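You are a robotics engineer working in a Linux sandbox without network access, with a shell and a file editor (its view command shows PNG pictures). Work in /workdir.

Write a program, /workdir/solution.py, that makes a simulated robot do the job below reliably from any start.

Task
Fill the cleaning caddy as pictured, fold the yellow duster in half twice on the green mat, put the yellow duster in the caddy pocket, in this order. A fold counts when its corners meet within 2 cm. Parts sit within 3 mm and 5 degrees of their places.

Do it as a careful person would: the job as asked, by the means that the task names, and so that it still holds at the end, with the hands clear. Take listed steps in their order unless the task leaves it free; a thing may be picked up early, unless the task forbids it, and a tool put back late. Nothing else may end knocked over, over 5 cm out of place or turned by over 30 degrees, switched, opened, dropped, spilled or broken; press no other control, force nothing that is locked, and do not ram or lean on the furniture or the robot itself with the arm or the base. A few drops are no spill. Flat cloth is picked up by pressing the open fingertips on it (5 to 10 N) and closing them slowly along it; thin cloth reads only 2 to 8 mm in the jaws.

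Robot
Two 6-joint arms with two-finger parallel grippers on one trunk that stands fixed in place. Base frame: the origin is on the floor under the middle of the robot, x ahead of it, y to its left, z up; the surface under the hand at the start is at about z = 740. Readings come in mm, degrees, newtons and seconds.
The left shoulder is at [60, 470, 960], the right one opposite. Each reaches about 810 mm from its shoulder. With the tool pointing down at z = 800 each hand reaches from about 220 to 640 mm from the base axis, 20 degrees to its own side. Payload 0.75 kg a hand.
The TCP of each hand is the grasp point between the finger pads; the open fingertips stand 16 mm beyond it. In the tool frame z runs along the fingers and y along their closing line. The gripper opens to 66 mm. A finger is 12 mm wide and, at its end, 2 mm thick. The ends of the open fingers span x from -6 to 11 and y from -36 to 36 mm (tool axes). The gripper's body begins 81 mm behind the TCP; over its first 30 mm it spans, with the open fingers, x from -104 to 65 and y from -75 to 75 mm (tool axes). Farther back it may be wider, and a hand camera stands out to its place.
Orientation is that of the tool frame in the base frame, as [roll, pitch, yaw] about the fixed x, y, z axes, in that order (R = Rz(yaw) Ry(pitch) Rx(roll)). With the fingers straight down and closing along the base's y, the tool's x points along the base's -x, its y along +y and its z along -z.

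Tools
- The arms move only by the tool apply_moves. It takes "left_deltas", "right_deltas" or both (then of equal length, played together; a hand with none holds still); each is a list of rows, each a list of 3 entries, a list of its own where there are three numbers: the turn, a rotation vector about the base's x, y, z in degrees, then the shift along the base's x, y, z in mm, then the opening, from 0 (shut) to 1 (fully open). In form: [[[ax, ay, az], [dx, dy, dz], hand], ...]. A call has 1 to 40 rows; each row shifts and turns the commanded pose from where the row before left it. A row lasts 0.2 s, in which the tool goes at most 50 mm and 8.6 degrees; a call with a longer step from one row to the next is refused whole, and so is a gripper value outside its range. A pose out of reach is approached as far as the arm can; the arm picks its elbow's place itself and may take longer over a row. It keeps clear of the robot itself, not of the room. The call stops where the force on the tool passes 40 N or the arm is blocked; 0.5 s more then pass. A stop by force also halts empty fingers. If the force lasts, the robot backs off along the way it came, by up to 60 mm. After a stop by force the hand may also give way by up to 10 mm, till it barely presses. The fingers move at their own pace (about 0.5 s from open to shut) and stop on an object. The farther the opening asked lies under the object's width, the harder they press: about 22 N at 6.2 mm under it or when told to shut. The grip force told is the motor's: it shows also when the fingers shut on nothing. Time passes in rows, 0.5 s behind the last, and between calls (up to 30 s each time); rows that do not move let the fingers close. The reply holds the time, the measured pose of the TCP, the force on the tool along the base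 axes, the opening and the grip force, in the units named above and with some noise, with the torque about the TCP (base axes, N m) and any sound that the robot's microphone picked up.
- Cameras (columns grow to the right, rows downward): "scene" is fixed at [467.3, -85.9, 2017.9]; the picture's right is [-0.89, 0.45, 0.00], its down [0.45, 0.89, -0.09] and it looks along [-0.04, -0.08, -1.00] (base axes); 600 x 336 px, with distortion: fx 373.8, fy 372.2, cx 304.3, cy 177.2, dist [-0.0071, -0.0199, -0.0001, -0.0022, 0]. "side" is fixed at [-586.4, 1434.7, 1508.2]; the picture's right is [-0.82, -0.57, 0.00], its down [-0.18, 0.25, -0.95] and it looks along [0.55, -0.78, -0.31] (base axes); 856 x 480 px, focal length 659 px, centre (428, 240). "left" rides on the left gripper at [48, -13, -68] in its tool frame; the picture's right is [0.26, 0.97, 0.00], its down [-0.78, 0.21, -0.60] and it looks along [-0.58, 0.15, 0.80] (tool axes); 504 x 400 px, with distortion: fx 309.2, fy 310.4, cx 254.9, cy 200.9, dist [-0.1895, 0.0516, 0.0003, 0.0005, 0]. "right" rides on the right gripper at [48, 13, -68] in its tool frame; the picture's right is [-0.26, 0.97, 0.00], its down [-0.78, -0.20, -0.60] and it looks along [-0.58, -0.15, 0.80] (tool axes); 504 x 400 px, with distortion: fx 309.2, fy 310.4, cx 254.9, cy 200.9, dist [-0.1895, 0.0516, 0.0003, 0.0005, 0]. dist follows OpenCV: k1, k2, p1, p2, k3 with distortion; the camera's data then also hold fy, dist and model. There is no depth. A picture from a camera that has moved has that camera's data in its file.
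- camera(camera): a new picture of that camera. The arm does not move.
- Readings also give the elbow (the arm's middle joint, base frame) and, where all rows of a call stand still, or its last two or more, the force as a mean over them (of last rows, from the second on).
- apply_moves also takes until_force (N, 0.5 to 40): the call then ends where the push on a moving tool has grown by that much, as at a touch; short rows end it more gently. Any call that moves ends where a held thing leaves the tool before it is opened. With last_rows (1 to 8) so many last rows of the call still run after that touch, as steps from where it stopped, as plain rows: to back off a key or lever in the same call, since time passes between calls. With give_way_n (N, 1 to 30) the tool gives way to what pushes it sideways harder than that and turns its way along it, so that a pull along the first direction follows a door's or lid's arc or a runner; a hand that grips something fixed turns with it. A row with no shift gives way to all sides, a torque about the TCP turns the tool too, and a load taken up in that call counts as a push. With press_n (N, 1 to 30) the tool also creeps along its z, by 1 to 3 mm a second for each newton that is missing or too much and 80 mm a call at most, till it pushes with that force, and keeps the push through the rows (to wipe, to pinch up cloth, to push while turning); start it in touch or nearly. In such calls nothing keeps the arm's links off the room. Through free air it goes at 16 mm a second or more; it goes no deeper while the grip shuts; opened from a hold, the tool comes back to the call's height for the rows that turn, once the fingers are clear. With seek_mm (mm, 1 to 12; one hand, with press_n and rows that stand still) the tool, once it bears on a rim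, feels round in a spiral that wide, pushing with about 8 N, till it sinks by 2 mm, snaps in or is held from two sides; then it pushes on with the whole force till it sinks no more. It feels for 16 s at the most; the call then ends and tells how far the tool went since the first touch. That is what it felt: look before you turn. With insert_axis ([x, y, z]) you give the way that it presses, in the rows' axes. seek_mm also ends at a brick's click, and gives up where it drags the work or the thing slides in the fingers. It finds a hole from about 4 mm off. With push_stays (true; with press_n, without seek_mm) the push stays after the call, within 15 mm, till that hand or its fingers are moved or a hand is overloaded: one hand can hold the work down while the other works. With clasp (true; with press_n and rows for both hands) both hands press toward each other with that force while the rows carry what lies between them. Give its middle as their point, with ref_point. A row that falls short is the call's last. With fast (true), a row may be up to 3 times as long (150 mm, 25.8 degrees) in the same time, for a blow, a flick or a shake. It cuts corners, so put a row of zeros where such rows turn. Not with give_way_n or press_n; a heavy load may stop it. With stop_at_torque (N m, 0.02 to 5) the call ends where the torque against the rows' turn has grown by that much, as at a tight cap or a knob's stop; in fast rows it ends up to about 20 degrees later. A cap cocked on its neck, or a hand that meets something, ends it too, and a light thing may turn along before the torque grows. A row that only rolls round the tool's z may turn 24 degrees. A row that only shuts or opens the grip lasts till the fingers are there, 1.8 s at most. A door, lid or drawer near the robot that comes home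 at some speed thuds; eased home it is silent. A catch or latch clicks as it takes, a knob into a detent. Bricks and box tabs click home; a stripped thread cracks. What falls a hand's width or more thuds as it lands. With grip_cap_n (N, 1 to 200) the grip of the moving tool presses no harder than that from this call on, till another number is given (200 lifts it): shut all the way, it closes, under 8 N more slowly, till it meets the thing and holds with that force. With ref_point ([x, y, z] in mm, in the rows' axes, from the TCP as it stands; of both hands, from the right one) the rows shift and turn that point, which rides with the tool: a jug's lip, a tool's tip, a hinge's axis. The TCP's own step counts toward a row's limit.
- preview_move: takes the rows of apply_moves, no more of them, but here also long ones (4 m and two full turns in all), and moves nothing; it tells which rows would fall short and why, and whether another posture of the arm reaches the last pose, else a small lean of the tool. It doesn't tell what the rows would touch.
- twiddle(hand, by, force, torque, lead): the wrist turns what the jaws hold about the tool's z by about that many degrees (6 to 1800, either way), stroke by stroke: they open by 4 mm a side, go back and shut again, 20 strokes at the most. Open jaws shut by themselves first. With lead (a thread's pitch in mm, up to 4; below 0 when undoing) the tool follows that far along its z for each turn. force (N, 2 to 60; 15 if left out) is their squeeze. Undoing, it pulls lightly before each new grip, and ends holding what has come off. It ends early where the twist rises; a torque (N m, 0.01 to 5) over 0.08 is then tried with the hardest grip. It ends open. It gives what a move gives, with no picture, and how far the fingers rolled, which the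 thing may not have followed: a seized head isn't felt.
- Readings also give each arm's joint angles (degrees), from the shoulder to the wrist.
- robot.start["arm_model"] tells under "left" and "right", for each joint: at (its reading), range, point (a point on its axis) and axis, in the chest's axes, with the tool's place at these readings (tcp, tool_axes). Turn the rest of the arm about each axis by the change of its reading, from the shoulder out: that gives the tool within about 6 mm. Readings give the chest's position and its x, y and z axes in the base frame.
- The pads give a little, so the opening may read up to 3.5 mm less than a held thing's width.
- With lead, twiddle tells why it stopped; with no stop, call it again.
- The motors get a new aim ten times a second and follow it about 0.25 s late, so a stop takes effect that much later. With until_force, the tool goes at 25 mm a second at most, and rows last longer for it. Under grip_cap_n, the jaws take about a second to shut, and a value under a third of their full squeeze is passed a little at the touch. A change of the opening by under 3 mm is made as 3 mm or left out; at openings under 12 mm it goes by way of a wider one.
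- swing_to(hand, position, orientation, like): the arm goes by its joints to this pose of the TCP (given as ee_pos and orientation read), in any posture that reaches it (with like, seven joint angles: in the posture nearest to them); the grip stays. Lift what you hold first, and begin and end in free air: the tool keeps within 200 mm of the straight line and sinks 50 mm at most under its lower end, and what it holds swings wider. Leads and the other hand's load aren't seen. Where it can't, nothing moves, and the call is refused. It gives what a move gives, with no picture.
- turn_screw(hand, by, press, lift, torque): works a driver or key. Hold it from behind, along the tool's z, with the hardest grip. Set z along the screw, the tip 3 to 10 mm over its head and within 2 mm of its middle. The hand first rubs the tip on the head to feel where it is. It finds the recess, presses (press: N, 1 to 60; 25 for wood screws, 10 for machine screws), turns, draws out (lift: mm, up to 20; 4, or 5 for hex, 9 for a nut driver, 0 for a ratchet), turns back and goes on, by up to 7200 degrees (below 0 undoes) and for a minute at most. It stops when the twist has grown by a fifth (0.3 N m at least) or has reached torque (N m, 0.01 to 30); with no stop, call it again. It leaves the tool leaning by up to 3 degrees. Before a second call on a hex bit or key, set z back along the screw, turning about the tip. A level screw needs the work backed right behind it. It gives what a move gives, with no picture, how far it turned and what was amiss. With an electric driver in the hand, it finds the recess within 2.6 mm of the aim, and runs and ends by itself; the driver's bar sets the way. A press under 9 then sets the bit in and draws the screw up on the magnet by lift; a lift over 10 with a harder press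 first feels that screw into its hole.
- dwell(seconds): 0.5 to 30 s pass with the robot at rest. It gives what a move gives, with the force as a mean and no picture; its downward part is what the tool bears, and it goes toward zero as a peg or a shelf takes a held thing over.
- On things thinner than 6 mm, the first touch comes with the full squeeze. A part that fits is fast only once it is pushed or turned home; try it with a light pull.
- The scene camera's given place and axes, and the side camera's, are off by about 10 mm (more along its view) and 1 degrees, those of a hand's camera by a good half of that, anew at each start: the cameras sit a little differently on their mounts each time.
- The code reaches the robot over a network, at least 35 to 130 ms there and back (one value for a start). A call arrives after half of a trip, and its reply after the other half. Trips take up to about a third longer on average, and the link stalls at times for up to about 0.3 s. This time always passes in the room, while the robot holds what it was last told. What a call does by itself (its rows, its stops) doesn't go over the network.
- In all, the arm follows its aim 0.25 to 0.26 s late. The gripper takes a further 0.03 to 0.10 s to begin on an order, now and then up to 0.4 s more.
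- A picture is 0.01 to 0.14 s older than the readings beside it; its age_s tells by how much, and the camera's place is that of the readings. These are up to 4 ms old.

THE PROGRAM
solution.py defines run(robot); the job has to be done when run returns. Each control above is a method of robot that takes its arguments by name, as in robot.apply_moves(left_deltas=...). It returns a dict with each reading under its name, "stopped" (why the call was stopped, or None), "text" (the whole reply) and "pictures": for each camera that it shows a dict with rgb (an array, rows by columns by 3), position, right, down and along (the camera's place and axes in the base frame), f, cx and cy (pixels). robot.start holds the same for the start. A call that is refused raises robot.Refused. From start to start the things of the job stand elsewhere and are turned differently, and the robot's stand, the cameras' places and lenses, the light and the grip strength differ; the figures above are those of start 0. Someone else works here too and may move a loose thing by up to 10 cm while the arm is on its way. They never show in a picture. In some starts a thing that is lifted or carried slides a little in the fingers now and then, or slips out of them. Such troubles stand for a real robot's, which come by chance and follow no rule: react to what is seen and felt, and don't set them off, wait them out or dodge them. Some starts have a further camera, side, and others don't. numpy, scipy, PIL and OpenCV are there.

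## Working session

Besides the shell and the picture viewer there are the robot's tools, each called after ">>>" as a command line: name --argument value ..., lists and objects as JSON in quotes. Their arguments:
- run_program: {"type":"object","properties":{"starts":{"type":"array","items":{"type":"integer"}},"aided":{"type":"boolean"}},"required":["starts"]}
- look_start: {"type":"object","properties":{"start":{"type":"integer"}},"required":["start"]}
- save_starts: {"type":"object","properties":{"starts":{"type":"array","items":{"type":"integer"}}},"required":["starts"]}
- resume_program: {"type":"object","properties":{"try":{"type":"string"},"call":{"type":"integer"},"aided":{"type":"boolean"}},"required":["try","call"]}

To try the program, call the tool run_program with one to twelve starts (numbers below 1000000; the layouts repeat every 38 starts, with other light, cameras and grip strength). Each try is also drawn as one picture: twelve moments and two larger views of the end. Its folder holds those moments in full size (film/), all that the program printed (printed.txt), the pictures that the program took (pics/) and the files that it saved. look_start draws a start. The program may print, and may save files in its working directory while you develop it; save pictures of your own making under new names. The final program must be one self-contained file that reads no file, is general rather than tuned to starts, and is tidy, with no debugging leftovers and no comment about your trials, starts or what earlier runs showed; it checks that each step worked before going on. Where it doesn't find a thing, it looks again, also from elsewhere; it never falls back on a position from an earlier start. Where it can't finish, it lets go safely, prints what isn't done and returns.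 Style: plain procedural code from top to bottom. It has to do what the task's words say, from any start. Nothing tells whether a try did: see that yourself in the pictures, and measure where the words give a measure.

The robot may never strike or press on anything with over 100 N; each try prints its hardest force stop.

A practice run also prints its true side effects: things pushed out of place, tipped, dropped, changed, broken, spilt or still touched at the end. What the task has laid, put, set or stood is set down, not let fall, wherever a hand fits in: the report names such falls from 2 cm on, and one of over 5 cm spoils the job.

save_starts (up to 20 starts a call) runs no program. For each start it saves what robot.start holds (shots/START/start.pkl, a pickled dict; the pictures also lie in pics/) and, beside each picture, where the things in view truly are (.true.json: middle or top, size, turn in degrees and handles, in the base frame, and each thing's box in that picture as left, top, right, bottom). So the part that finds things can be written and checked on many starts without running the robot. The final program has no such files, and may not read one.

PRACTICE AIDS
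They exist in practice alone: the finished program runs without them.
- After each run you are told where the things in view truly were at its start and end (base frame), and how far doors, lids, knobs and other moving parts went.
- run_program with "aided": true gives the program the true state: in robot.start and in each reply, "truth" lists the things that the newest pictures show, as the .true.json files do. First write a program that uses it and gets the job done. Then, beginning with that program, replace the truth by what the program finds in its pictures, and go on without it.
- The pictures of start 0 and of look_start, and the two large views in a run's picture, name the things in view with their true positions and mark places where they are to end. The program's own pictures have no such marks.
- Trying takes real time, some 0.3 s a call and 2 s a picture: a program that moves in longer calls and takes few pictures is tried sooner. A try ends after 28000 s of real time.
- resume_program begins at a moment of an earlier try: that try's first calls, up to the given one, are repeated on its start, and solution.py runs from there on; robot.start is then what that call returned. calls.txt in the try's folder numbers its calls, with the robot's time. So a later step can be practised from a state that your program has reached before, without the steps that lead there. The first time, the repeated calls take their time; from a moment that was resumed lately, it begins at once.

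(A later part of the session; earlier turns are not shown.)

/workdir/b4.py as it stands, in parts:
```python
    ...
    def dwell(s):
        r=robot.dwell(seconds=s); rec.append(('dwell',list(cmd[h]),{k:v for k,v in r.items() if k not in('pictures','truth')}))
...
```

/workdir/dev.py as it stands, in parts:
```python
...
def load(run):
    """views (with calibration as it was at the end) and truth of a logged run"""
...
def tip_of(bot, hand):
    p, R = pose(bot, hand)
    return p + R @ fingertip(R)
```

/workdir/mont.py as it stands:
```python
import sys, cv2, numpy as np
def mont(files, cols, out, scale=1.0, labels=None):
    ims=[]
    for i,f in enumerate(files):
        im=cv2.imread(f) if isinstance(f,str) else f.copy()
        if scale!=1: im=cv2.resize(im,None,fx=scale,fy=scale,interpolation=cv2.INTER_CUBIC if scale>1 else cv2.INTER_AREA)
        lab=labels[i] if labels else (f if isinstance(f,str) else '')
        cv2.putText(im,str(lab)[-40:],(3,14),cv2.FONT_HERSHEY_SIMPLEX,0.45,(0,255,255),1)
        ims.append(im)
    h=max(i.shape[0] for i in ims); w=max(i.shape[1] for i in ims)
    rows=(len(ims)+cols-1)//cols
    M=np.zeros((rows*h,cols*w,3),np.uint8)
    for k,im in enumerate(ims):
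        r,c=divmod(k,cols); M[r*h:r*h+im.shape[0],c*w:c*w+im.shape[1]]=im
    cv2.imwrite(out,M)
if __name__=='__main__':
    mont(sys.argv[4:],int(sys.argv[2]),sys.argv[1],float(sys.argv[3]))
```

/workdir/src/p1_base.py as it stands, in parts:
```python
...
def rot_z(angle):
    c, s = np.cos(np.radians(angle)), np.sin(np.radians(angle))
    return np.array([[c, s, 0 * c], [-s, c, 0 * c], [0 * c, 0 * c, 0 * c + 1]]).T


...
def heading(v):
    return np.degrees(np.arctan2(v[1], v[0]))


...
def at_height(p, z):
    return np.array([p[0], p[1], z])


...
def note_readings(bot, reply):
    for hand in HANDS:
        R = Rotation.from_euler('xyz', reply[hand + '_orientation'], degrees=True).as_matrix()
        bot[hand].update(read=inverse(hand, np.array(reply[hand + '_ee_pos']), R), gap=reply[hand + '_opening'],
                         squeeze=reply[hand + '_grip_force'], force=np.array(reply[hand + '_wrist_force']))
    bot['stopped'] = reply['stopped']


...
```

```bash
cd /workdir && for d in runs/043_*; do echo "${d#*start}: $(grep -h "cfg\|\] E \|hang\|TROUBLE\|Error" $d/say.txt | cut -d' ' -f3- | uniq | tr -s ' ' | tr '\n' ';')"; done | sort -t' ' -k3 | cut -c1-420; f=runs/037_start20/solution.py;  sed -n '/^VARIANTS/,$p' $f | cut -c1-190 | head -60; grep -n "^def " $f | tail -8
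```

```text
15: cfg 16 12 1;E [ 5 0 -6] [ 3 -3 0] z749 max 12;hang [[13, 50, -139], [87, -15, -192], [40, 13, -192], [-24, 2, -145]] 1.6;E [20 96 34] [70 -1 11] z756 max 104;E [-4 91 29] [73 31 22] z756 max 104;hang [[21, 56, -139], [66, -21, -192], [31, -24, -192], [-31, 8, -137]] 1.8;E [18 58 13] [ 77 -53 -27] z748 max 136;
1: cfg 16 12 1;E [ 6 0 -5] [ 6 -9 0] z749 max 16;hang [[7, 54, -138], [70, -2, -193], [35, 13, -193], [-28, 41, -134]] 2.2;E [ 5 57 16] [ 6 -55 -37] z746 max 80;E [ 4 66 22] [ 7 -44 -34] z746 max 80;hang [[10, 57, -136], [55, 28, -191], [32, 9, -191], [-22, 39, -134]] 2.0;E [11 43 9] [ 28 -25 -33] z750 max 61;
22: cfg 16 12 1;E [11 1 -4] [12 -4 1] z749 max 19;hang [[29, 42, -139], [63, -5, -190], [25, 7, -190], [-24, 10, -144]] 1.8;E [16 62 20] [ 56 -19 -8] z758 max 88;E [-1 65 21] [58 0 -1] z758 max 88;hang [[19, 53, -141], [47, -32, -189], [-60, -48, -195], [-5, -10, -140]] 1.9;E [ 15 45 -63] [ 80 -33 -81] z752 max 179;
2: cfg 20 20 0;E [ 5 -1 -9] [ 7 -5 1] z749 max 16;hang [[15, 62, -132], [74, -10, -190], [25, 18, -190], [-18, 39, -131]] 2.0;E [12 58 2] [ 37 -53 -28] z746 max 101;E [-3 74 12] [ 39 -27 -26] z746 max 101;hang [[24, 63, -136], [66, 45, -190], [41, 29, -190], [-15, 49, -135]] 1.8;E [11 61 23] [ 22 -53 -44] z753 max 90;
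13: cfg 20 20 0;E [ 7 1 -3] [ 2 -10 0] z749 max 13;hang [[4, 74, -120], [1, 58, -130], [-9, 50, -127], [-12, 55, -108]] 2.7;E [ 7 -11 -13] [19 -4 -6] z750 max 32;E [ 8 -12 -13] [19 -4 -6] z750 max 32;hang [[25, 55, -130], [-12, 51, -132], [-22, 45, -127], [-34, 27, -111]] 2.9;E [ 3 -13 -13] [38 14 8] z754 max 39;
20: cfg 20 20 0;E [ 7 2 -6] [ 3 -7 -1] z749 max 14;hang [[-3, 66, -131], [49, -15, -190], [39, 5, -190], [-18, 33, -135]] 2.0;E [14 60 41] [ 41 -48 -31] z752 max 100;E [ 0 72 49] [ 43 -26 -15] z752 max 100;hang [[-35, 69, -128], [64, -2, -190], [15, 31, -190], [-45, 35, -127]] 2.0;E [ 6 63 -5] [ 39 -46 -5] z757 max 102;
4: cfg 26 12 1;E [ 3 -3 -8] [ 1 -14 -4] z749 max 16;hang [[11, 70, -130], [54, -31, -186], [20, 23, -186], [-22, 47, -130]] 1.9;E [ 7 60 4] [ 11 -78 -32] z747 max 103;E [ 6 66 6] [ 11 -73 -32] z747 max 103;hang [[5, 46, -131], [90, 15, -186], [-39, 50, -192], [-12, 45, -126]] 1.9;E [ 5 69 -70] [ 12 -39 -20] z748 max 140;
7: cfg 26 12 1;E [ 7 0 -4] [ 2 -9 1] z749 max 12;hang [[14, 50, -138], [65, -19, -185], [15, 28, -185], [-22, 43, -133]] 2.0;E [ 6 77 6] [ 15 -64 -16] z754 max 106;E [ 9 63 3] [ 13 -78 -17] z754 max 106;hang [[20, 52, -130], [48, -46, -186], [-42, 56, -192], [11, 42, -128]] 2.0;E [-12 42 -86] [ 15 -66 -12] z748 max 139;
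16: cfg 26 12 1;E [ 7 0 -8] [ 7 -4 2] z749 max 16;hang [[21, 64, -128], [9, 64, -124], [-4, 66, -120], [-10, 66, -103]] 2.8;E [ -9 -10 -13] [ 5 -4 -1] z750 max 13;hang [[15, 45, -136], [5, 47, -133], [-27, 50, -125], [-59, 40, -95]] 2.8;E [-13 -14 -13] [5 2 0] z761 max 20;
19: cfg 38 10 1;E [ 6 -1 -5] [ 4 -9 -4] z749 max 15;hang [[9, 45, -136], [-10, 39, -130], [-11, 50, -129], [-13, 66, -108]] 7.3;E [ 2 -3 -10] [ -4 -23 -12] z749 max 24;E [ 1 -8 -13] [ -4 -22 -9] z749 max 24;hang [[12, 41, -105], [-7, 23, -113], [-4, 35, -115], [-4, 51, -100]] 3.6;E [ 6 -13 -16] [ 3 -28 -13] z751 max 37;
0: cfg 38 10 1;E [ 7 1 -4] [ 8 -3 2] z749 max 13;hang [[24, 48, -135], [28, 8, -180], [22, -7, -180], [-33, 29, -119]] 8.0;E [ 5 10 -1] [ 40 -51 -61] z747 max 101;E [-6 24 17] [ 40 -46 -59] z747 max 101;hang [[26, 47, -124], [27, -7, -180], [-3, -47, -160], [-32, 34, -92]] 2.7;E [-11 10 -51] [ 38 -36 -99] z751 max 142;
9: cfg 38 10 1;E [ 8 -3 -6] [14 2 1] z749 max 19;hang [[16, 34, -138], [-1, 37, -135], [-15, 39, -129], [-10, 50, -112]] 2.9;E [-11 -15 -14] [ 7 -4 -8] z750 max 17;E [-10 -15 -15] [ 7 -4 -7] z750 max 17;hang [[8, 55, -112], [-11, 54, -106], [-25, 53, -98], [-24, 60, -81]] 7.7;E [-14 -15 -16] [ 9 2 -8] z754 max 18;
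VARIANTS = [dict(bite=46, out=10, start=-118), dict(bite=46, out=10, start=-150), dict(bite=58, out=8, start=-150), dict(bite=36, out=10, start=-150)]


def plan_closed(bot, held, outward, gap, pocket, headings, V):
    across, best = heading(outward), (np.inf, None)
    L = 196 - V['bite']
    lifted = held - outward * 90 + (L + 25) * UP
    lifting = [(held + outward * gap / 2, across, 5, 0), (held - outward * 25 + 70 * UP, across, 0, 30), (lifted, across, 0, 30)]
    end = 110 - V['bite']
    for askew in (0, -12, 12):
        for towards in headings:
            towards = towards + askew
            swing, along = wrap(towards - across), rot_z(towards)[:, 0]
            s = V['start']
            laying = [(pocket + along * ahead + up * UP, across + swing, lean, 35) for ahead, up, lean in
                      ((s - 2, L + 50, 0), (s, L + 5, 0), (s + 22, L - 18, 10), (end - .75 * L, .75 * L, 15), (end - .35 * L, .43 * L, 20), (end - 12, 16, 25), (end, 12, 25))]
            carrying = [(over_parts(bot, lifted + (laying[0][0] - lifted) * share), across + swing * share, 0, 35)
                        for share in (.2, .4, .6, .8)]
            cost, plan = plan_stations(bot, {'right': lifting + carrying + laying}, gap)
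            best = min(best, (cost + abs(swing) / 90, plan), key=lambda option: option[0])
        if best[1]:
            return best[1]
    raise Trouble('the pocket is out of reach')


def by_closed(bot, duster, real, V):
    outward = -unit(duster['left'] - duster['away'])
    reach = duster['outline'] @ outward
    apex = duster['outline'][reach > reach.max() - 12].mean(0)
    held, gap = at_height(apex + outward * (reach.max() - apex @ outward - V['bite']), MAT_TOP + 3), V['bite'] + V['out']
    if real:
        target, headings = bot['caddy'][0] + bot['caddy'][1] @ POCKET, heading(bot['caddy'][1][:, 0]) + np.array([45, 135, 225, 315])
    else:
        target, headings = at_height(duster['corners'].mean(0), MAT_TOP) - 12 * outward, [-25]
    plan = plan_closed(bot, held, outward, gap, target, headings, V)
    say('plan3', plan['right'][-1, 3:].round())
    pinch(bot, plan, gap, np.r_[-outward * gap / 2, 0, 0, 0, 0])
    lead(bot, plan, slice(8), 10)
    T = true_corners(bot)
    say('hang', ((T[[0, 3, 2, 1]] - tip_of(bot, 'right')) @ rot_z(plan['right'][7, 3])).round().astype(int).tolist())
    look(bot, 'right')
    lead(bot, plan, slice(7, None), 7)
    release(bot, ['right'], rot_z(plan['right'][-1, 3])[:, 0])
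    inspect(bot, 'right', target, facing('right', target), 230, obstacles(bot))
    say('at', ((true_corners(bot).mean(0) - target) @ rot_z(plan['right'][-1, 3])).round())


def experiment(bot):
    k = STARTS.index(START)
    LIMIT[0] = 600
    V = VARIANTS[k % 4]
    say('cfg', *V.values())
    quick_bearings(bot)
    TAG[0] = 'yellow duster 1'
    fold_once(bot, see_duster(bot))
    TAG[0] = 'yellow duster 2'
    fold_again(bot, see_duster(bot))
    TAG[0] = 'yellow duster 3'
    for real in (0, 0, 1):
        duster = see_duster(bot)
2043:def cal_point(bot, c):
2047:def true_corners(bot):
2051:def quick_bearings(bot):
2084:def tell(bot, what):
2091:def corner_report(bot):
2104:def plan_closed(bot, held, outward, gap, pocket, headings, V):
2126:def by_closed(bot, duster, real, V):
2148:def experiment(bot):
```

```bash
cd /workdir && f=$(ls -d runs/038_* | head -1); grep -n "side'\]" -B3 -A6 $f/solution.py | cut -c1-200 | head -70; grep "^VARIANTS" $f/solution.py; for d in runs/038_*; do echo "${d#*start}: $(grep -h "cfg\|\] R \|\] R[23]\|TROUBLE\|Error\|gaps" $d/say.txt | cut -d' ' -f3- | uniq | tr -s ' ' | tr '\n' ';')"; done | sort -t' ' -k3 | cut -c1-260
```

```text
1874-    lifted = held - outward * 90 + (HANGING + 20) * UP
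1875-    lifting = [(held + outward * gap / 2, across, CFG['lean'], 0), (held - outward * 25 + 70 * UP, across, 0, 30), (lifted, across, 0, 30)]
1876-    for askew in (0, -12, 12):
1877:        for diagonal, side in product((45, 135, 225, 315), (CFG['side'],)):
1878-            towards = heading(bot['caddy'][1][:, 0]) + diagonal + askew
1879-            swing, along = wrap(towards + 90 * (1 - side) - across), rot_z(towards)[:, 0]
1880-            laying = [(pocket + along * ahead + up * UP, across + swing, side * lean, 35) for ahead, up, lean in
1881-                      ((-102, 209, 0), (-100, 174, 0), (-93, 142, 10), (-40, 120, 15), (23, 65, .8 * CFG['end']), (50 - CFG['h'] / 3, 7 + CFG['h'], CFG['end']), (60 - CFG['h'] / 3, CFG['h'], CFG[
1882-            carrying = [(over_parts(bot, lifted + (laying[0][0] - lifted) * share), across + swing * share, 0, 35)
1883-                        for share in (.2, .4, .6, .8)]
--
2109-    k = STARTS.index(START)
2110-    LIMIT[0] = 300
2111-    CFG.update(VARIANTS[k % 3], lean=5)
2112:    say('cfg', CFG['side'], CFG['h'])
2113-    quick_bearings(bot)
2114-    if tidy_duster(bot):
2115-        pocket = bot['caddy'][0] + bot['caddy'][1] @ POCKET
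2116-        inspect(bot, 'right', pocket + 70 * bot['laid'][1], facing('right', pocket), 150, obstacles(bot))
VARIANTS = [dict(side=1, h=42, end=25, shift=25, rise=0, open=66), dict(side=-1, h=10, end=25, shift=15, rise=0, open=66),
13: cfg -1 10;R pairs 283 283;gaps 2.0 2.2;R pairs 27 20;gaps 3.4 1.9;R [15 25 18] [15 -2 8] z749 max 25;gaps 3.7;TROUBLE the duster's lowest layer was not caught;R [18 16 22] [16 2 10] z759 max 29;gaps 4.1;R [-24 -13 9] [ -5 -3 -16] z763 max 35;
0: cfg -1 10;R pairs 283 283;gaps 3.4 2.3;R pairs 9 4;TROUBLE the duster lies out of the reach of both hands;R pairs 9 4;TROUBLE the duster lies out of the reach of both hands;R pairs 9 4;TROUBLE the duster lies out of the reach of both hands;R pairs 9 4;TROUB
4: cfg -1 10;R pairs 283 284;gaps 2.4 4.1;R pairs 10 8;gaps 4.3 1.9;R [0 0 5] [-4 5 5] z749 max 11;gaps 4.1;R [-23 -25 -9] [ 2 -4 -1] z761 max 25;gaps 6.7;R [-63 -44 -3] [21 21 12] z747 max 67;gaps 3.4;TROUBLE the duster's lowest layer was not caught;R [-42 -2
22: cfg -1 10;R pairs 284 283;gaps 3.4 3.7;R pairs 10 6;gaps 4.5 4.5;R [ 0 -6 0] [-11 5 5] z749 max 17;gaps 4.6;R [-26 -28 -9] [ 8 0 -5] z761 max 28;gaps 5.0;R [-27 -32 25] [24 33 8] z749 max 62;gaps 3.8;R [-16 9 14] [-143 -120 22] z755 max 168;
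7: cfg -1 32;R pairs 283 283;gaps 2.2 2.2;R pairs 9 6;gaps 2.6 1.8;R [-9 -5 5] [-13 8 6] z748 max 24;gaps 4.6;TROUBLE the duster's lowest layer was not caught;R [ -5 -21 1] [-9 5 6] z747 max 22;gaps 5.3;R [-16 -25 2] [ 7 -8 -7] z769 max 30;
15: cfg -1 32;R pairs 283 284;gaps 3.1 3.9;R pairs 11 4;gaps 4.7 4.9;R [-1 -7 4] [17 27 5] z748 max 28;gaps 4.4;R [-18 -12 1] [-21 -28 -4] z757 max 31;
2: cfg -1 32;R pairs 284 284;gaps 2.0 2.2;R pairs 12 4;gaps 3.7 3.3;R [-4 -5 4] [-11 -1 2] z749 max 15;gaps 3.5;TROUBLE the duster's lowest layer was not caught;R [ 0 -15 2] [-9 0 0] z747 max 18;gaps 4.0;R [-15 -24 -4] [ 4 -5 -3] z769 max 25;gaps 7.0;R [-30 -2
19: cfg -1 32;R pairs 284 284;gaps 3.4 2.2;R pairs 11 5;gaps 3.0 1.9;R [ 0 -4 3] [-11 1 4] z749 max 15;gaps 4.1;R [-27 -27 -1] [ 6 -4 -4] z758 max 28;
1: cfg 1 42;R pairs 284 284;TROUBLE an arm fell short of its goal;R pairs 284 284;gaps 2.8 3.4;R pairs 29 19;gaps 3.1 2.8;R [13 19 16] [27 4 0] z749 max 31;gaps 3.9;TROUBLE the duster's lowest layer was not caught;R [23 15 25] [17 4 -1] z755 max 31;gaps 4.5;R 
16: cfg 1 42;R pairs 284 284;gaps 2.2 2.2;R pairs 11 6;gaps 2.5 2.0;R [-3 -8 12] [ 1 14 13] z750 max 20;gaps 3.6;TROUBLE the duster's lowest layer was not caught;R [ -3 -21 5] [ 1 16 15] z758 max 30;gaps 4.5;TROUBLE the duster's lowest layer was not caught;R [
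20: cfg 1 42;R pairs 284 284;gaps 4.3 3.6;R pairs 10 4;gaps 4.1 3.2;R [-4 -3 5] [-18 2 5] z748 max 25;gaps 4.0;TROUBLE the duster's lowest layer was not caught;R [ 2 -14 2] [-11 2 5] z748 max 21;gaps 4.1;R [ -8 -24 3] [-8 6 7] z749 max 27;
9: cfg 1 42;R pairs 284 285;gaps 4.5 2.2;R pairs 9 7;gaps 2.2 1.9;TROUBLE the left hand has not got hold of the duster;R pairs 47 8;gaps 3.2 4.8;R [19 13 7] [22 46 14] z748 max 48;gaps 4.5;R [13 1 1] [26 45 13] z755 max 46;
```

```bash
cd /workdir && f=$(ls -d runs/040_* | head -1); sed -n '/^def experiment/,$p' $f/solution.py | cut -c1-200 | head -50; for d in runs/040_*; do echo "${d#*start}: $(cut -d' ' -f3- $d/say.txt | tail -8 | tr -s ' ' | tr '\n' ';')"; done | cut -c1-260 | head -4; grep -l "edge" runs/03[0-6]_start0/solution.py; for r in 030 031 032 033 034; do f=$(ls -d runs/${r}_* | head -1); echo $r; sed -n '/^def experiment/,$p' $f/solution.py | head -8 | cut -c1-150; done
```

```text
def experiment(bot):
    global PRESS
    k = STARTS.index(START)
    LIMIT[0] = 400
    quick_bearings(bot)
    TAG[0] = 'yellow duster 1'
    fold_once(bot, see_duster(bot))
    duster = see_duster(bot)
    TAG[0] = 'yellow duster x'
    lip = edge_point(duster['outline'], duster['corners'][:2].mean(0), duster['away'], 5)
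    across = heading(duster['left'])
    tilt = None
    for i in range(6):
        inset, gap, PRESS = VARIANTS[(i + k) % 6]
        p = at_height(edge_point(duster['outline'], lip, -duster['away'], inset), MAT_TOP + 4)
        cost, plan = plan_stations(bot, {'right': [(p, across, 0, 0), (p + 125 * UP, across, 0, 30)]}, gap)
        before = true_corners(bot)
        pinch(bot, plan, gap)
        g = bot['right']['gap']
        openings = np.r_[np.linspace(8, gap, 8), gap, gap, gap]
        forces = PRESS * np.r_[.6, [1] * 8, .4, 0]
        play(bot, {'right': [pressing_aim(bot, 'right', *pose_at(plan['right'][0]), f) for f in forces]}, {'right': openings / FULL_OPENING})
        q, R = pose(bot, 'right')
        move(bot, 'right', q + 35 * UP, R, 10)
        look(bot, 'right')
        say('V', inset, gap, PRESS, 'i', i, 'gap %.1f' % g, 'tilt', plan['right'][0, 5:], 'moved', norm(true_corners(bot) - before).round(), 'top', TRUTH['yellow duster']['top_z'])
    PRESS = 6.5
    TAG[0] = 'yellow duster 2'
    fold_again(bot, see_duster(bot))
    see_duster(bot)
    say('R', corner_report(bot))
0:  ~~~~~~~~~~^^^^^;File "solution.py", line 2121, in experiment; pinch(bot, plan, gap); ~~~~~^^^^^^^^^^^^^^^^;File "solution.py", line 1786, in pinch; raise Trouble('the duster is not where it was');duster is not where it was;;
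1: gaps 3.4;V 22 41 4.0 i 5 gap 3.4 tilt [0. 0.] moved [3. 2. 2. 2.] top 767.0;seen [126 267 128 263] 0.472;plan 9.1 [20. 30. 0.] [15. 0. 0.];stray 26;gaps 3.1 7.6;seen [134 131 130 136] 0.253;R [-8 6 10] [-9 5 8] z749 max 24;
16: gaps 1.7;V 30 30 6.5 i 5 gap 1.7 tilt [0. 0.] moved [4. 0. 1. 2.] top 764.0;seen [137 266 132 263] 0.469;plan 9.7 [10. 36. 0.] [5. 0. 0.];stray 15;gaps 5.3 2.5;seen [139 125 134 124] 0.252;R [ 1 -4 2] [-8 19 22] z748 max 30;
19:  ~~~~~~~~~~^^^^^;File "solution.py", line 2121, in experiment; pinch(bot, plan, gap); ~~~~~^^^^^^^^^^^^^^^^;File "solution.py", line 1786, in pinch; raise Trouble('the duster is not where it was');duster is not where it was;;
runs/034_start0/solution.py
runs/036_start0/solution.py
030
def experiment(bot):
    RUN, CALL, TILT = {100: ('028_start100', 24, -21), 6: ('028_start6', 22, -21)}[START]
    load_state(bot, RUN, CALL)
    TAG[0] = 'yellow duster 2'
    t = -135
    half = norm(tip_of(bot, 'left') - tip_of(bot, 'right')) / 2
    frame, last = rot_z(t + 180), None
    pro = ((196, 142), (176, 120), (112, 104), (52, 60), (12, 14), (0, 11))
031
def experiment(bot):
    RUN, CALL, TILT = {100: ('028_start100', 24, -21), 6: ('028_start6', 22, -21)}[START]
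    load_state(bot, RUN, CALL)
    TAG[0] = 'yellow duster 2'
    t = -135
    half = norm(tip_of(bot, 'left') - tip_of(bot, 'right')) / 2
    frame, last = rot_z(t + 180), None
    pro = ((196, 142), (176, 120), (112, 104), (52, 60), (12, 14), (0, 11))
032
def experiment(bot):
    k = STARTS.index(START)
    say('cfg', k % 2, (50, 40)[k // 2 % 2])
    folds(bot)
    transfer(bot, k % 2, (50, 40)[k // 2 % 2])
033
def experiment(bot):
    k = STARTS.index(START)
    cfg = (15, 22, 30)[k % 3], ((36, 10, 6), (28, 10, 5), (45, 10, 6), (36, 10, 9))[k % 4]
    say('cfg', *cfg)
    folds(bot, cfg[0])
    by_corner(bot, *cfg[1])
034
def experiment(bot):
    k = STARTS.index(START)
    INSET[0], BITE[:] = (30, 37)[k % 2], ((46, 0), (46, 11), (54, 5))[k % 3]
    say('cfg', INSET, BITE)
    cloth_test(bot)
```

```bash
cd /workdir && cp solution.py /tmp/keep.py && cat > solution.py <<'EOF'
import time
def run(robot):
    t0 = time.time()
    robot.dwell(seconds=8)
    open('wall.txt', 'w').write('%.1f %.1f\n' % (t0 % 1000, time.time() % 1000))
EOF
grep -n "def load_state" -A14 src/x_log.py
```

```text
79:def load_state(bot, run, call):
80-    entry = [e for e in pickle.load(open(f'/workdir/runs/{run}/log.pkl', 'rb')) if e['n'] == call][0]
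81-    old = pickle.load(open(f'/workdir/runs/{run}/bot.pkl', 'rb'))
82-    bot.update(pickle.loads(entry['state']))
83-    if 'ground' in old:
84-        bot['ground'] = old['ground']
85-    note_readings(bot, bot['robot'].start)
86-    bot['robot'].n = call
87-
88-
89-def cal_point(bot, c):
90-    return at_height(bot['mat'], 0) + rot_z(bot['mat'][2]) @ (np.array(c, float) - at_height(TRUTH['green mat']['top'], 0))
91-
92-
93-def true_corners(bot):
```

>>> resume_program --try "053_start9" --call 1 --aided true

```text
start 9: the program ran to its end; ended at 9 s after 1 calls; force stops 0; side effects: none; picture: runs/054_start9/film.png
truly, at the start (base frame, mm): cleaning caddy middle [548.0, -442.0, 753.0], turned 100.0 degrees; contact spray can middle [321.0, 179.0, 792.0], turned 97.0 degrees; key polish bottle middle [556.0, 334.0, 788.0], turned 69.0 degrees; swab tube middle [721.0, 346.0, 782.0], turned -73.0 degrees; key brush middle [720.0, 283.0, 786.0], turned -155.0 degrees; head cleaner bottle middle [601.0, 258.0, 775.0], turned 149.0 degrees; fader grease pot middle [306.0, 303.0, 763.0], turned 7.0 degrees; dust blower middle [519.0, 171.0, 794.0], turned -111.0 degrees; cleaning cassette box middle [453.0, 266.0, 773.0], turned -44.0 degrees; screen wipes pack middle [298.0, 122.0, 771.0], turned -138.0 degrees; yellow duster middle [438.0, -76.0, 743.0], its own corners [[281.0, 58.0, 743.0], [303.0, -223.0, 744.0], [587.0, -204.0, 743.0], [564.0, 76.0, 743.0]], 100% lying open; green mat top [460.0, -85.0, 742.0], turned -90.0 degrees; caddy pocket top [621.0, -429.0, 746.0], turned 100.0 degrees; yellow patch plug middle [343.0, 634.0, 745.0], turned -177.0 degrees; yellow patch plug middle [387.0, 634.0, 745.0], turned -176.0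 degrees; modular synth middle [490.0, 805.0, 772.0], turned -90.0 degrees
truly, at the end (base frame, mm): cleaning caddy middle [548.0, -442.0, 753.0], turned 100.0 degrees; contact spray can middle [321.0, 179.0, 792.0], turned 97.0 degrees; key polish bottle middle [556.0, 334.0, 788.0], turned 69.0 degrees; swab tube middle [721.0, 346.0, 782.0], turned -73.0 degrees; key brush middle [720.0, 283.0, 786.0], turned -155.0 degrees; head cleaner bottle middle [601.0, 258.0, 775.0], turned 149.0 degrees; fader grease pot middle [306.0, 303.0, 763.0], turned 7.0 degrees; dust blower middle [519.0, 171.0, 794.0], turned -111.0 degrees; cleaning cassette box middle [453.0, 266.0, 773.0], turned -44.0 degrees; screen wipes pack middle [298.0, 122.0, 771.0], turned -138.0 degrees; yellow duster middle [438.0, -76.0, 743.0], its own corners [[281.0, 58.0, 743.0], [303.0, -223.0, 744.0], [587.0, -204.0, 743.0], [564.0, 76.0, 743.0]], 100% lying open; green mat top [460.0, -85.0, 742.0], turned -90.0 degrees; caddy pocket top [621.0, -429.0, 746.0], turned 100.0 degrees; yellow patch plug middle [343.0, 634.0, 745.0], turned -177.0 degrees; yellow patch plug middle [387.0, 634.0, 745.0], turned -176.0 degrees; modular synth middle [490.0, 805.0, 772.0], turned -90.0 degrees
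```

>>> resume_program --try "053_start22" --call 1 --aided true

```text
start 22: the program ran to its end; ended at 10 s after 1 calls; force stops 0; side effects: none; picture: runs/055_start22/film.png
truly, at the start (base frame, mm): cleaning caddy middle [495.0, -355.0, 753.0], turned -76.0 degrees; contact spray can middle [596.0, 337.0, 792.0], turned 48.0 degrees; key polish bottle middle [492.0, 408.0, 788.0], turned -14.0 degrees; swab tube middle [599.0, 433.0, 782.0], turned 35.0 degrees; key brush middle [703.0, 279.0, 786.0], turned 42.0 degrees; head cleaner bottle middle [428.0, 326.0, 775.0], turned -176.0 degrees; fader grease pot middle [308.0, 259.0, 763.0], turned -23.0 degrees; dust blower middle [685.0, 468.0, 794.0], turned 156.0 degrees; cleaning cassette box middle [297.0, 394.0, 773.0], turned -74.0 degrees; screen wipes pack middle [517.0, 243.0, 770.0], turned -168.0 degrees; yellow duster middle [448.0, 44.0, 743.0], its own corners [[297.0, 185.0, 743.0], [307.0, -96.0, 744.0], [590.0, -92.0, 743.0], [581.0, 189.0, 743.0]], 100% lying open; green mat top [460.0, 15.0, 742.0], turned -90.0 degrees; caddy pocket top [423.0, -374.0, 746.0], turned -76.0 degrees; yellow patch plug middle [343.0, 734.0, 745.0], turned -177.0 degrees; yellow patch plug middle [387.0, 734.0, 745.0], turned -176.0 degrees; yellow patch lead middle [365.0, 637.0, 742.0]
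truly, at the end (base frame, mm): cleaning caddy middle [495.0, -355.0, 753.0], turned -76.0 degrees; contact spray can middle [596.0, 337.0, 792.0], turned 48.0 degrees; key polish bottle middle [492.0, 408.0, 788.0], turned -14.0 degrees; swab tube middle [599.0, 433.0, 782.0], turned 35.0 degrees; key brush middle [703.0, 279.0, 786.0], turned 42.0 degrees; head cleaner bottle middle [428.0, 326.0, 775.0], turned -176.0 degrees; fader grease pot middle [308.0, 259.0, 763.0], turned -23.0 degrees; dust blower middle [685.0, 468.0, 794.0], turned 156.0 degrees; cleaning cassette box middle [297.0, 394.0, 773.0], turned -74.0 degrees; screen wipes pack middle [517.0, 243.0, 770.0], turned -168.0 degrees; yellow duster middle [448.0, 44.0, 743.0], its own corners [[297.0, 185.0, 743.0], [307.0, -96.0, 744.0], [590.0, -92.0, 743.0], [581.0, 189.0, 743.0]], 100% lying open; green mat top [460.0, 15.0, 742.0], turned -90.0 degrees; caddy pocket top [423.0, -374.0, 746.0], turned -76.0 degrees; yellow patch plug middle [343.0, 734.0, 745.0], turned -177.0 degrees; yellow patch plug middle [387.0, 734.0, 745.0], turned -176.0 degrees; yellow patch lead middle [365.0, 637.0, 742.0]
```

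```bash
cd /workdir; ls -dt runs/* | head -3; cat runs/05[45]*/wall.txt; cp /tmp/keep.py solution.py
```

```text
runs/055_start22
runs/054_start9
runs/053_start0
41.1 47.6
90.9 96.2
```

```bash
cd /workdir && for r in 035 036 039 042 044; do f=$(ls -d runs/${r}_* | head -1); echo "== $r"; grep -A1 "^RELEASES\|^VARIANTS" $f/solution.py | cut -c1-330; done;  f=$(ls -d runs/042_* | head -1); grep -n "CFG\['drag'\]\|CFG\['push'\]\|CFG\['sweep'\]" -B2 -A5 $f/solution.py | cut -c1-190 | head -60; for d in runs/042_*; do echo "${d#*start}: $(grep -h "cfg\|\] R \|\] R[23]\|TROUBLE\|Error" $d/say.txt | cut -d' ' -f3- | grep -v pairs | uniq | tr -s ' ' | tr '\n' ';')"; done | sort -t' ' -k3 | cut -c1-230
```

```text
== 035
RELEASES = [dict(h=9, end=25, shift=25, rise=8, open=50), dict(h=25, end=25, shift=25, rise=0, open=62),
            dict(h=9, end=0, shift=25, rise=5, open=50), dict(h=42, end=25, shift=25, rise=0, open=66)]
== 036
RELEASES = [dict(h=9, end=25, shift=25, rise=8, open=50), dict(h=42, end=25, shift=25, rise=0, open=66), dict(h=62, end=30, shift=20, rise=0, open=66)]

== 039
VARIANTS = [dict(bite=b, **r) for r in (dict(h=42, end=25, shift=25, rise=0, open=66), dict(h=25, end=5, shift=25, rise=0, open=66)) for b in (36, 41, 46)]

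== 042
VARIANTS = [dict(drag=10, push=3, lip=7), dict(drag=10, push=5, lip=7), dict(drag=14, push=3, lip=8), dict(drag=0)]

== 044
VARIANTS = [dict(inset=30, lat=4), dict(inset=30, lat=0), dict(inset=25, lat=2)]

1870-    say('R1', fold_report(bot))  # DEV
1871-    frame = rot_z(station[3])
1872:    if CFG['drag']:
1873:        stroke(bot, 'left', np.r_[at_height(station[:3] + frame @ [-50, -8, 0], MAT_TOP + 3), station[3], 0, station[5:]], frame[:, 0] * CFG['drag'], CFG['push'])
1874-        say('R1', fold_report(bot))  # DEV
1875-
1876-
1877-def fold_again(bot, duster):
1878-    """Fold the doubled duster: one hand pinches both layers at the lip, the other one the top layer near the crease."""
--
1927-    floor = (bot['caddy'][0] + bot['caddy'][1] @ POCKET)[2]
1928-    ways = [np.r_[at_height(station[:3] + outward * ahead, floor + up), station[3:]]
1929:            for ahead, up in ((-15, 70), (-15, 25), (-12, CFG['sweep']), (20, CFG['sweep']), (50, CFG['sweep']), (54, 20), (54, 80))]
1930-    set_grip(bot, 'right', 0)
1931-    move(bot, 'right', *pose_at(ways[0]), 12)
1932-    lead(bot, {'right': np.array(ways)}, pace=6)
1933-
1934-
--
1955-    drop_corner(bot, unit(at_height(plan['right'][-1] - plan['right'][-2], 0)))
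1956-    say('R3', corner_report(bot))  # DEV
1957:    if CFG['sweep']:
1958-        smooth_corner(bot, plan['right'][-1], unit(at_height(plan['right'][-1] - plan['right'][-2], 0)))
1959-
1960-
1961-def is_in_pocket(bot, duster):
1962-    p, R = bot['caddy']
--
2148-    LIMIT[0] = 300
2149-    CFG.update(VARIANTS[k % 4], tries=3, sweep=(5, 8, 11)[k % 3])
2150:    say('cfg', CFG['drag'], CFG['push'], CFG['sweep'])
2151-    quick_bearings(bot)
2152-    tidy_duster(bot)
2153-    is_in_pocket(bot, see_duster(bot))
2154-    say('R', corner_report(bot))
2: cfg 0 3 11;R [-4 -6 6] [-10 7 3] z749 max 17;R3 [ 2 -11 9] [-7 12 6] z762 max 25;R [ -2 -18 9] [-5 14 9] z752 max 28;
19: cfg 0 3 5;R [ 0 -7 5] [-13 8 2] z749 max 22;R3 [ 5 -6 11] [-3 19 5] z751 max 24;R [ 3 -8 9] [-2 20 6] z750 max 24;
8: cfg 0 3 8;R [ 2 -1 5] [-11 0 4] z749 max 15;R3 [ -1 -11 3] [-18 2 4] z763 max 27;R [-4 -9 1] [-17 5 4] z753 max 22;
20: cfg 10 3 11;R [-1 -1 5] [-5 7 8] z749 max 14;R3 [ 7 -7 12] [-3 10 8] z759 max 22;R [ 5 -9 12] [-1 11 9] z757 max 23;
0: cfg 10 3 5;R [ 0 -5 4] [-6 8 7] z749 max 15;R3 [ 3 -6 6] [-1 16 8] z757 max 19;R [ 3 -6 6] [-1 16 8] z757 max 19;
22: cfg 10 3 8;R [-1 -2 5] [-4 8 6] z749 max 11;R3 [ -2 -13 4] [-3 10 7] z758 max 20;R [ -5 -20 3] [-3 11 7] z752 max 24;
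16: cfg 10 5 11;R [-4 -7 4] [-9 4 2] z749 max 14;TROUBLE the duster's lowest layer was not caught;R [ 3 -12 4] [-9 5 2] z756 max 20;
39: cfg 10 5 5;R [-1 -4 5] [-17 5 2] z748 max 22;R3 [ 4 -11 8] [-22 0 5] z765 max 31;R [ 1 -20 8] [-21 2 5] z757 max 31;
1: cfg 10 5 8;R [-1 -6 6] [-8 8 4] z749 max 17;R3 [ 8 -1 13] [-8 12 7] z752 max 22;R [ 6 -3 11] [-8 12 7] z752 max 22;
7: cfg 14 3 11;R [ -5 -10 6] [ 1 16 3] z748 max 21;R3 [ 6 -1 13] [ 9 24 8] z751 max 24;R [ 6 -1 13] [ 9 24 8] z751 max 24;
9: cfg 14 3 5;R [ 1 -1 6] [-8 3 3] z749 max 13;R3 [-1 -7 4] [-8 11 5] z755 max 19;R [ -6 -11 0] [-7 11 5] z750 max 19;
4: cfg 14 3 8;R [-3 -4 3] [-8 2 3] z749 max 13;R3 [ 5 -10 11] [-4 11 8] z757 max 23;R [ 2 -14 9] [-2 13 10] z753 max 24;
```

```bash
cd /workdir && cat > t_c2.py <<'EOF'
from dev import *
for s in sys.argv[2:]:
    L=pickle.load(open(f'runs/{sys.argv[1]}_start{s}/log.pkl','rb')); print(s); F=None; last=None
    for e in L:
        if e['tag']=='yellow duster 3':
            D=[t for t in e['reply'].get('truth',[]) if t['name']=='yellow duster']
            if not D: continue
            b=pickle.loads(e['state']); note_readings(b,e['reply']) if 'right_ee_pos' in e['reply'] else 0
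            T=np.array(D[0]['own_corners'],float)
            if F is None: F=rot_z(heading(-b['duster']['away'])); O=at_height(T[0],742)
            X=((T-O)@F*[1,-1,1])[[0,3,2,1]].round().astype(int)
            if last is None or (X!=last).any(): print('  ',e['n'],'tipz %.0f'%tip_of(b,'right')[2],'gap',b['right']['gap'],X.tolist(),D[0].get('top_z'))
            last=X
EOF
python3 t_c2.py 052 9 154 1 168; python3 t_c2.py 053 7 162
```

```text
9
   33 tipz 786 gap 50.9 [[0, 0, 1], [7, -6, 2], [14, -4, 4], [5, -5, 7]] 768.0
   36 tipz 744 gap 14.4 [[-15, -13, 6], [-10, -19, 3], [-6, -22, 6], [-12, -25, 33]] 775.0
   37 tipz 746 gap 9.0 [[-23, -23, 9], [-20, -29, 6], [-15, -31, 12], [-20, -32, 34]] 776.0
   38 tipz 816 gap 8.6 [[-9, -6, 1], [-6, -16, 1], [-36, -52, 83], [-45, -55, 104]] 846.0
   40 tipz 753 gap 8.6 [[-9, -6, 1], [-6, -16, 1], [-16, -32, 19], [-21, -31, 42]] 784.0
   41 tipz 754 gap 65.9 [[-9, -6, 1], [-6, -15, 1], [4, -11, 11], [0, -6, 16]] 768.0
   52 tipz 744 gap 12.8 [[-22, -18, 4], [-18, -25, 1], [-13, -27, 12], [-23, -26, 34]] 776.0
   53 tipz 745 gap 7.4 [[-32, -29, 6], [-27, -35, 4], [-23, -35, 13], [-28, -32, 35]] 777.0
   54 tipz 817 gap 9.3 [[-19, -10, 1], [-16, -20, 1], [-7, -10, 11], [-12, -10, 17]] 768.0
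   57 tipz 756 gap 65.6 [[7, 15, 1], [9, 4, 1], [23, 19, 0], [20, 23, 8]] 771.0
   59 tipz 825 gap 65.6 [[7, 15, 1], [9, 4, 1], [22, 19, 7], [18, 21, 14]] 770.0
154
   37 tipz 785 gap 50.8 [[0, 0, 1], [6, -5, 2], [11, 0, 4], [5, -6, 7]] 767.0
   41 tipz 744 gap 14.3 [[-12, -11, 3], [-8, -16, 2], [-7, -17, 8], [-4, -14, 24]] 767.0
   42 tipz 745 gap 9.5 [[-21, -19, 4], [-17, -24, 3], [-15, -24, 9], [-12, -22, 27]] 769.0
   43 tipz 814 gap 9.2 [[-8, -5, 2], [-37, -45, 73], [-35, -47, 81], [-35, -47, 97]] 839.0
   45 tipz 752 gap 9.2 [[-8, -5, 2], [-20, -27, 10], [-17, -27, 18], [-15, -24, 34]] 776.0
   46 tipz 753 gap 65.8 [[-8, -5, 1], [-7, -18, 2], [2, -11, 13], [-1, -10, 14]] 766.0
   56 tipz 743 gap 14.1 [[-19, -17, 4], [-15, -25, 2], [-12, -28, 20], [-10, -21, 23]] 766.0
   57 tipz 744 gap 8.8 [[-31, -31, 6], [-26, -37, 5], [-19, -38, 26], [-22, -31, 28]] 770.0
   58 tipz 813 gap 8.8 [[-16, -15, 2], [-15, -27, 1], [-3, -17, 15], [-11, -17, 15]] 766.0
   60 tipz 752 gap 8.8 [[-16, -15, 2], [-15, -27, 1], [-3, -17, 15], [-10, -15, 15]] 766.0
   61 tipz 756 gap 65.6 [[12, 19, 1], [14, 6, 1], [29, 21, 3], [23, 21, 4]] 768.0
   63 tipz 820 gap 65.8 [[13, 18, 1], [15, 6, 1], [29, 20, 11], [22, 20, 11]] 767.0
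1
   37 tipz 785 gap 51.0 [[0, 0, 1], [5, 0, 2], [10, -1, 4], [3, -3, 7]] 767.0
   40 tipz 744 gap 17.6 [[-9, -5, 5], [-7, -8, 5], [2, -16, 16], [1, -15, 27]] 769.0
   41 tipz 744 gap 17.6 [[-8, -6, 5], [-7, -8, 5], [3, -16, 16], [0, -16, 28]] 770.0
   42 tipz 744 gap 14.3 [[-15, -12, 6], [-14, -14, 6], [-6, -16, 23], [-7, -18, 29]] 771.0
   43 tipz 745 gap 8.7 [[-25, -21, 8], [-23, -23, 8], [-17, -25, 28], [-19, -29, 32]] 774.0
   44 tipz 816 gap 8.4 [[-7, -2, 1], [-8, -7, 2], [2, -3, 15], [-1, -6, 17]] 768.0
   47 tipz 754 gap 65.8 [[24, 32, 0], [23, 27, 2], [34, 31, 12], [30, 28, 15]] 768.0
   49 tipz 821 gap 66.1 [[25, 32, 0], [24, 26, 2], [35, 31, 14], [30, 29, 16]] 768.0
168
   34 tipz 785 gap 50.7 [[0, 0, 1], [6, -2, 1], [12, 2, 3], [9, -3, 7]] 766.0
   37 tipz 744 gap 12.0 [[-15, -10, 1], [-11, -13, 2], [-8, -16, 6], [-6, -16, 14]] 767.0
   38 tipz 745 gap 3.9 [[-11, -7, 1], [-21, -22, 3], [-17, -24, 8], [-16, -23, 15]] 766.0
   39 tipz 814 gap 4.2 [[-5, -2, 1], [-40, -44, 72], [-38, -48, 78], [-36, -48, 85]] 834.0
   40 tipz 814 gap 4.2 [[-5, -2, 1], [-40, -44, 73], [-38, -48, 78], [-36, -48, 85]] 834.0
   41 tipz 752 gap 4.2 [[-5, -2, 1], [-24, -25, 10], [-20, -27, 15], [-18, -27, 22]] 773.0
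   42 tipz 751 gap 65.5 [[-4, -1, 1], [-8, -12, 2], [6, 1, 4], [2, -12, 11]] 766.0
   54 tipz 744 gap 12.9 [[-16, -13, 1], [-14, -18, 1], [-10, -17, 5], [-10, -17, 9]] 766.0
   55 tipz 744 gap 12.9 [[-16, -13, 2], [-14, -18, 2], [-10, -17, 5], [-10, -17, 9]] 766.0
   56 tipz 743 gap 12.9 [[-20, -14, 1], [-17, -19, 1], [-14, -18, 5], [-12, -18, 10]] 766.0
   57 tipz 745 gap 4.5 [[-19, -14, 1], [-24, -27, 2], [-21, -27, 8], [-20, -27, 15]] 766.0
   58 tipz 814 gap 4.2 [[-11, -8, 1], [-41, -49, 72], [-40, -49, 78], [-39, -50, 85]] 835.0
   60 tipz 752 gap 4.2 [[-11, -8, 1], [-25, -30, 10], [-23, -30, 16], [-21, -29, 22]] 773.0
   61 tipz 754 gap 66.1 [[-11, -8, 1], [-14, -19, 3], [-1, -3, 4], [-7, -11, 8]] 766.0
7
   39 tipz 785 gap 45.8 [[0, 0, 1], [3, 1, 3], [8, 5, 4], [2, 2, 7]] 767.0
   42 tipz 745 gap 4.4 [[-6, -5, 1], [-18, -18, 10], [-18, -21, 6], [-10, -20, 27]] 769.0
   43 tipz 814 gap 4.0 [[-3, -2, 1], [-40, -41, 79], [-40, -43, 75], [-34, -46, 96]] 838.0
   44 tipz 814 gap 4.0 [[-3, -2, 1], [-40, -41, 80], [-40, -43, 75], [-34, -46, 96]] 838.0
   45 tipz 753 gap 4.0 [[-3, -2, 1], [-22, -22, 18], [-23, -24, 14], [-14, -24, 34]] 776.0
   46 tipz 752 gap 66.0 [[-3, -2, 1], [2, -3, 2], [5, 5, 7], [0, 3, 9]] 766.0
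162
   37 tipz 784 gap 47.8 [[0, 0, 1], [3, -1, 2], [9, 5, 4], [6, -2, 7]] 774.0
   40 tipz 744 gap 3.2 [[-7, -3, 1], [-17, -17, 13], [-15, -16, 26], [-14, -18, 30]] 774.0
   41 tipz 814 gap 3.2 [[-4, -2, 1], [-40, -40, 82], [-40, -40, 95], [-39, -44, 99]] 841.0
   43 tipz 752 gap 3.2 [[-4, -2, 1], [-21, -21, 20], [-20, -20, 33], [-18, -23, 38]] 780.0
   44 tipz 753 gap 65.6 [[-3, -2, 1], [1, -2, 3], [5, 12, 11], [-1, -4, 11]] 772.0
```

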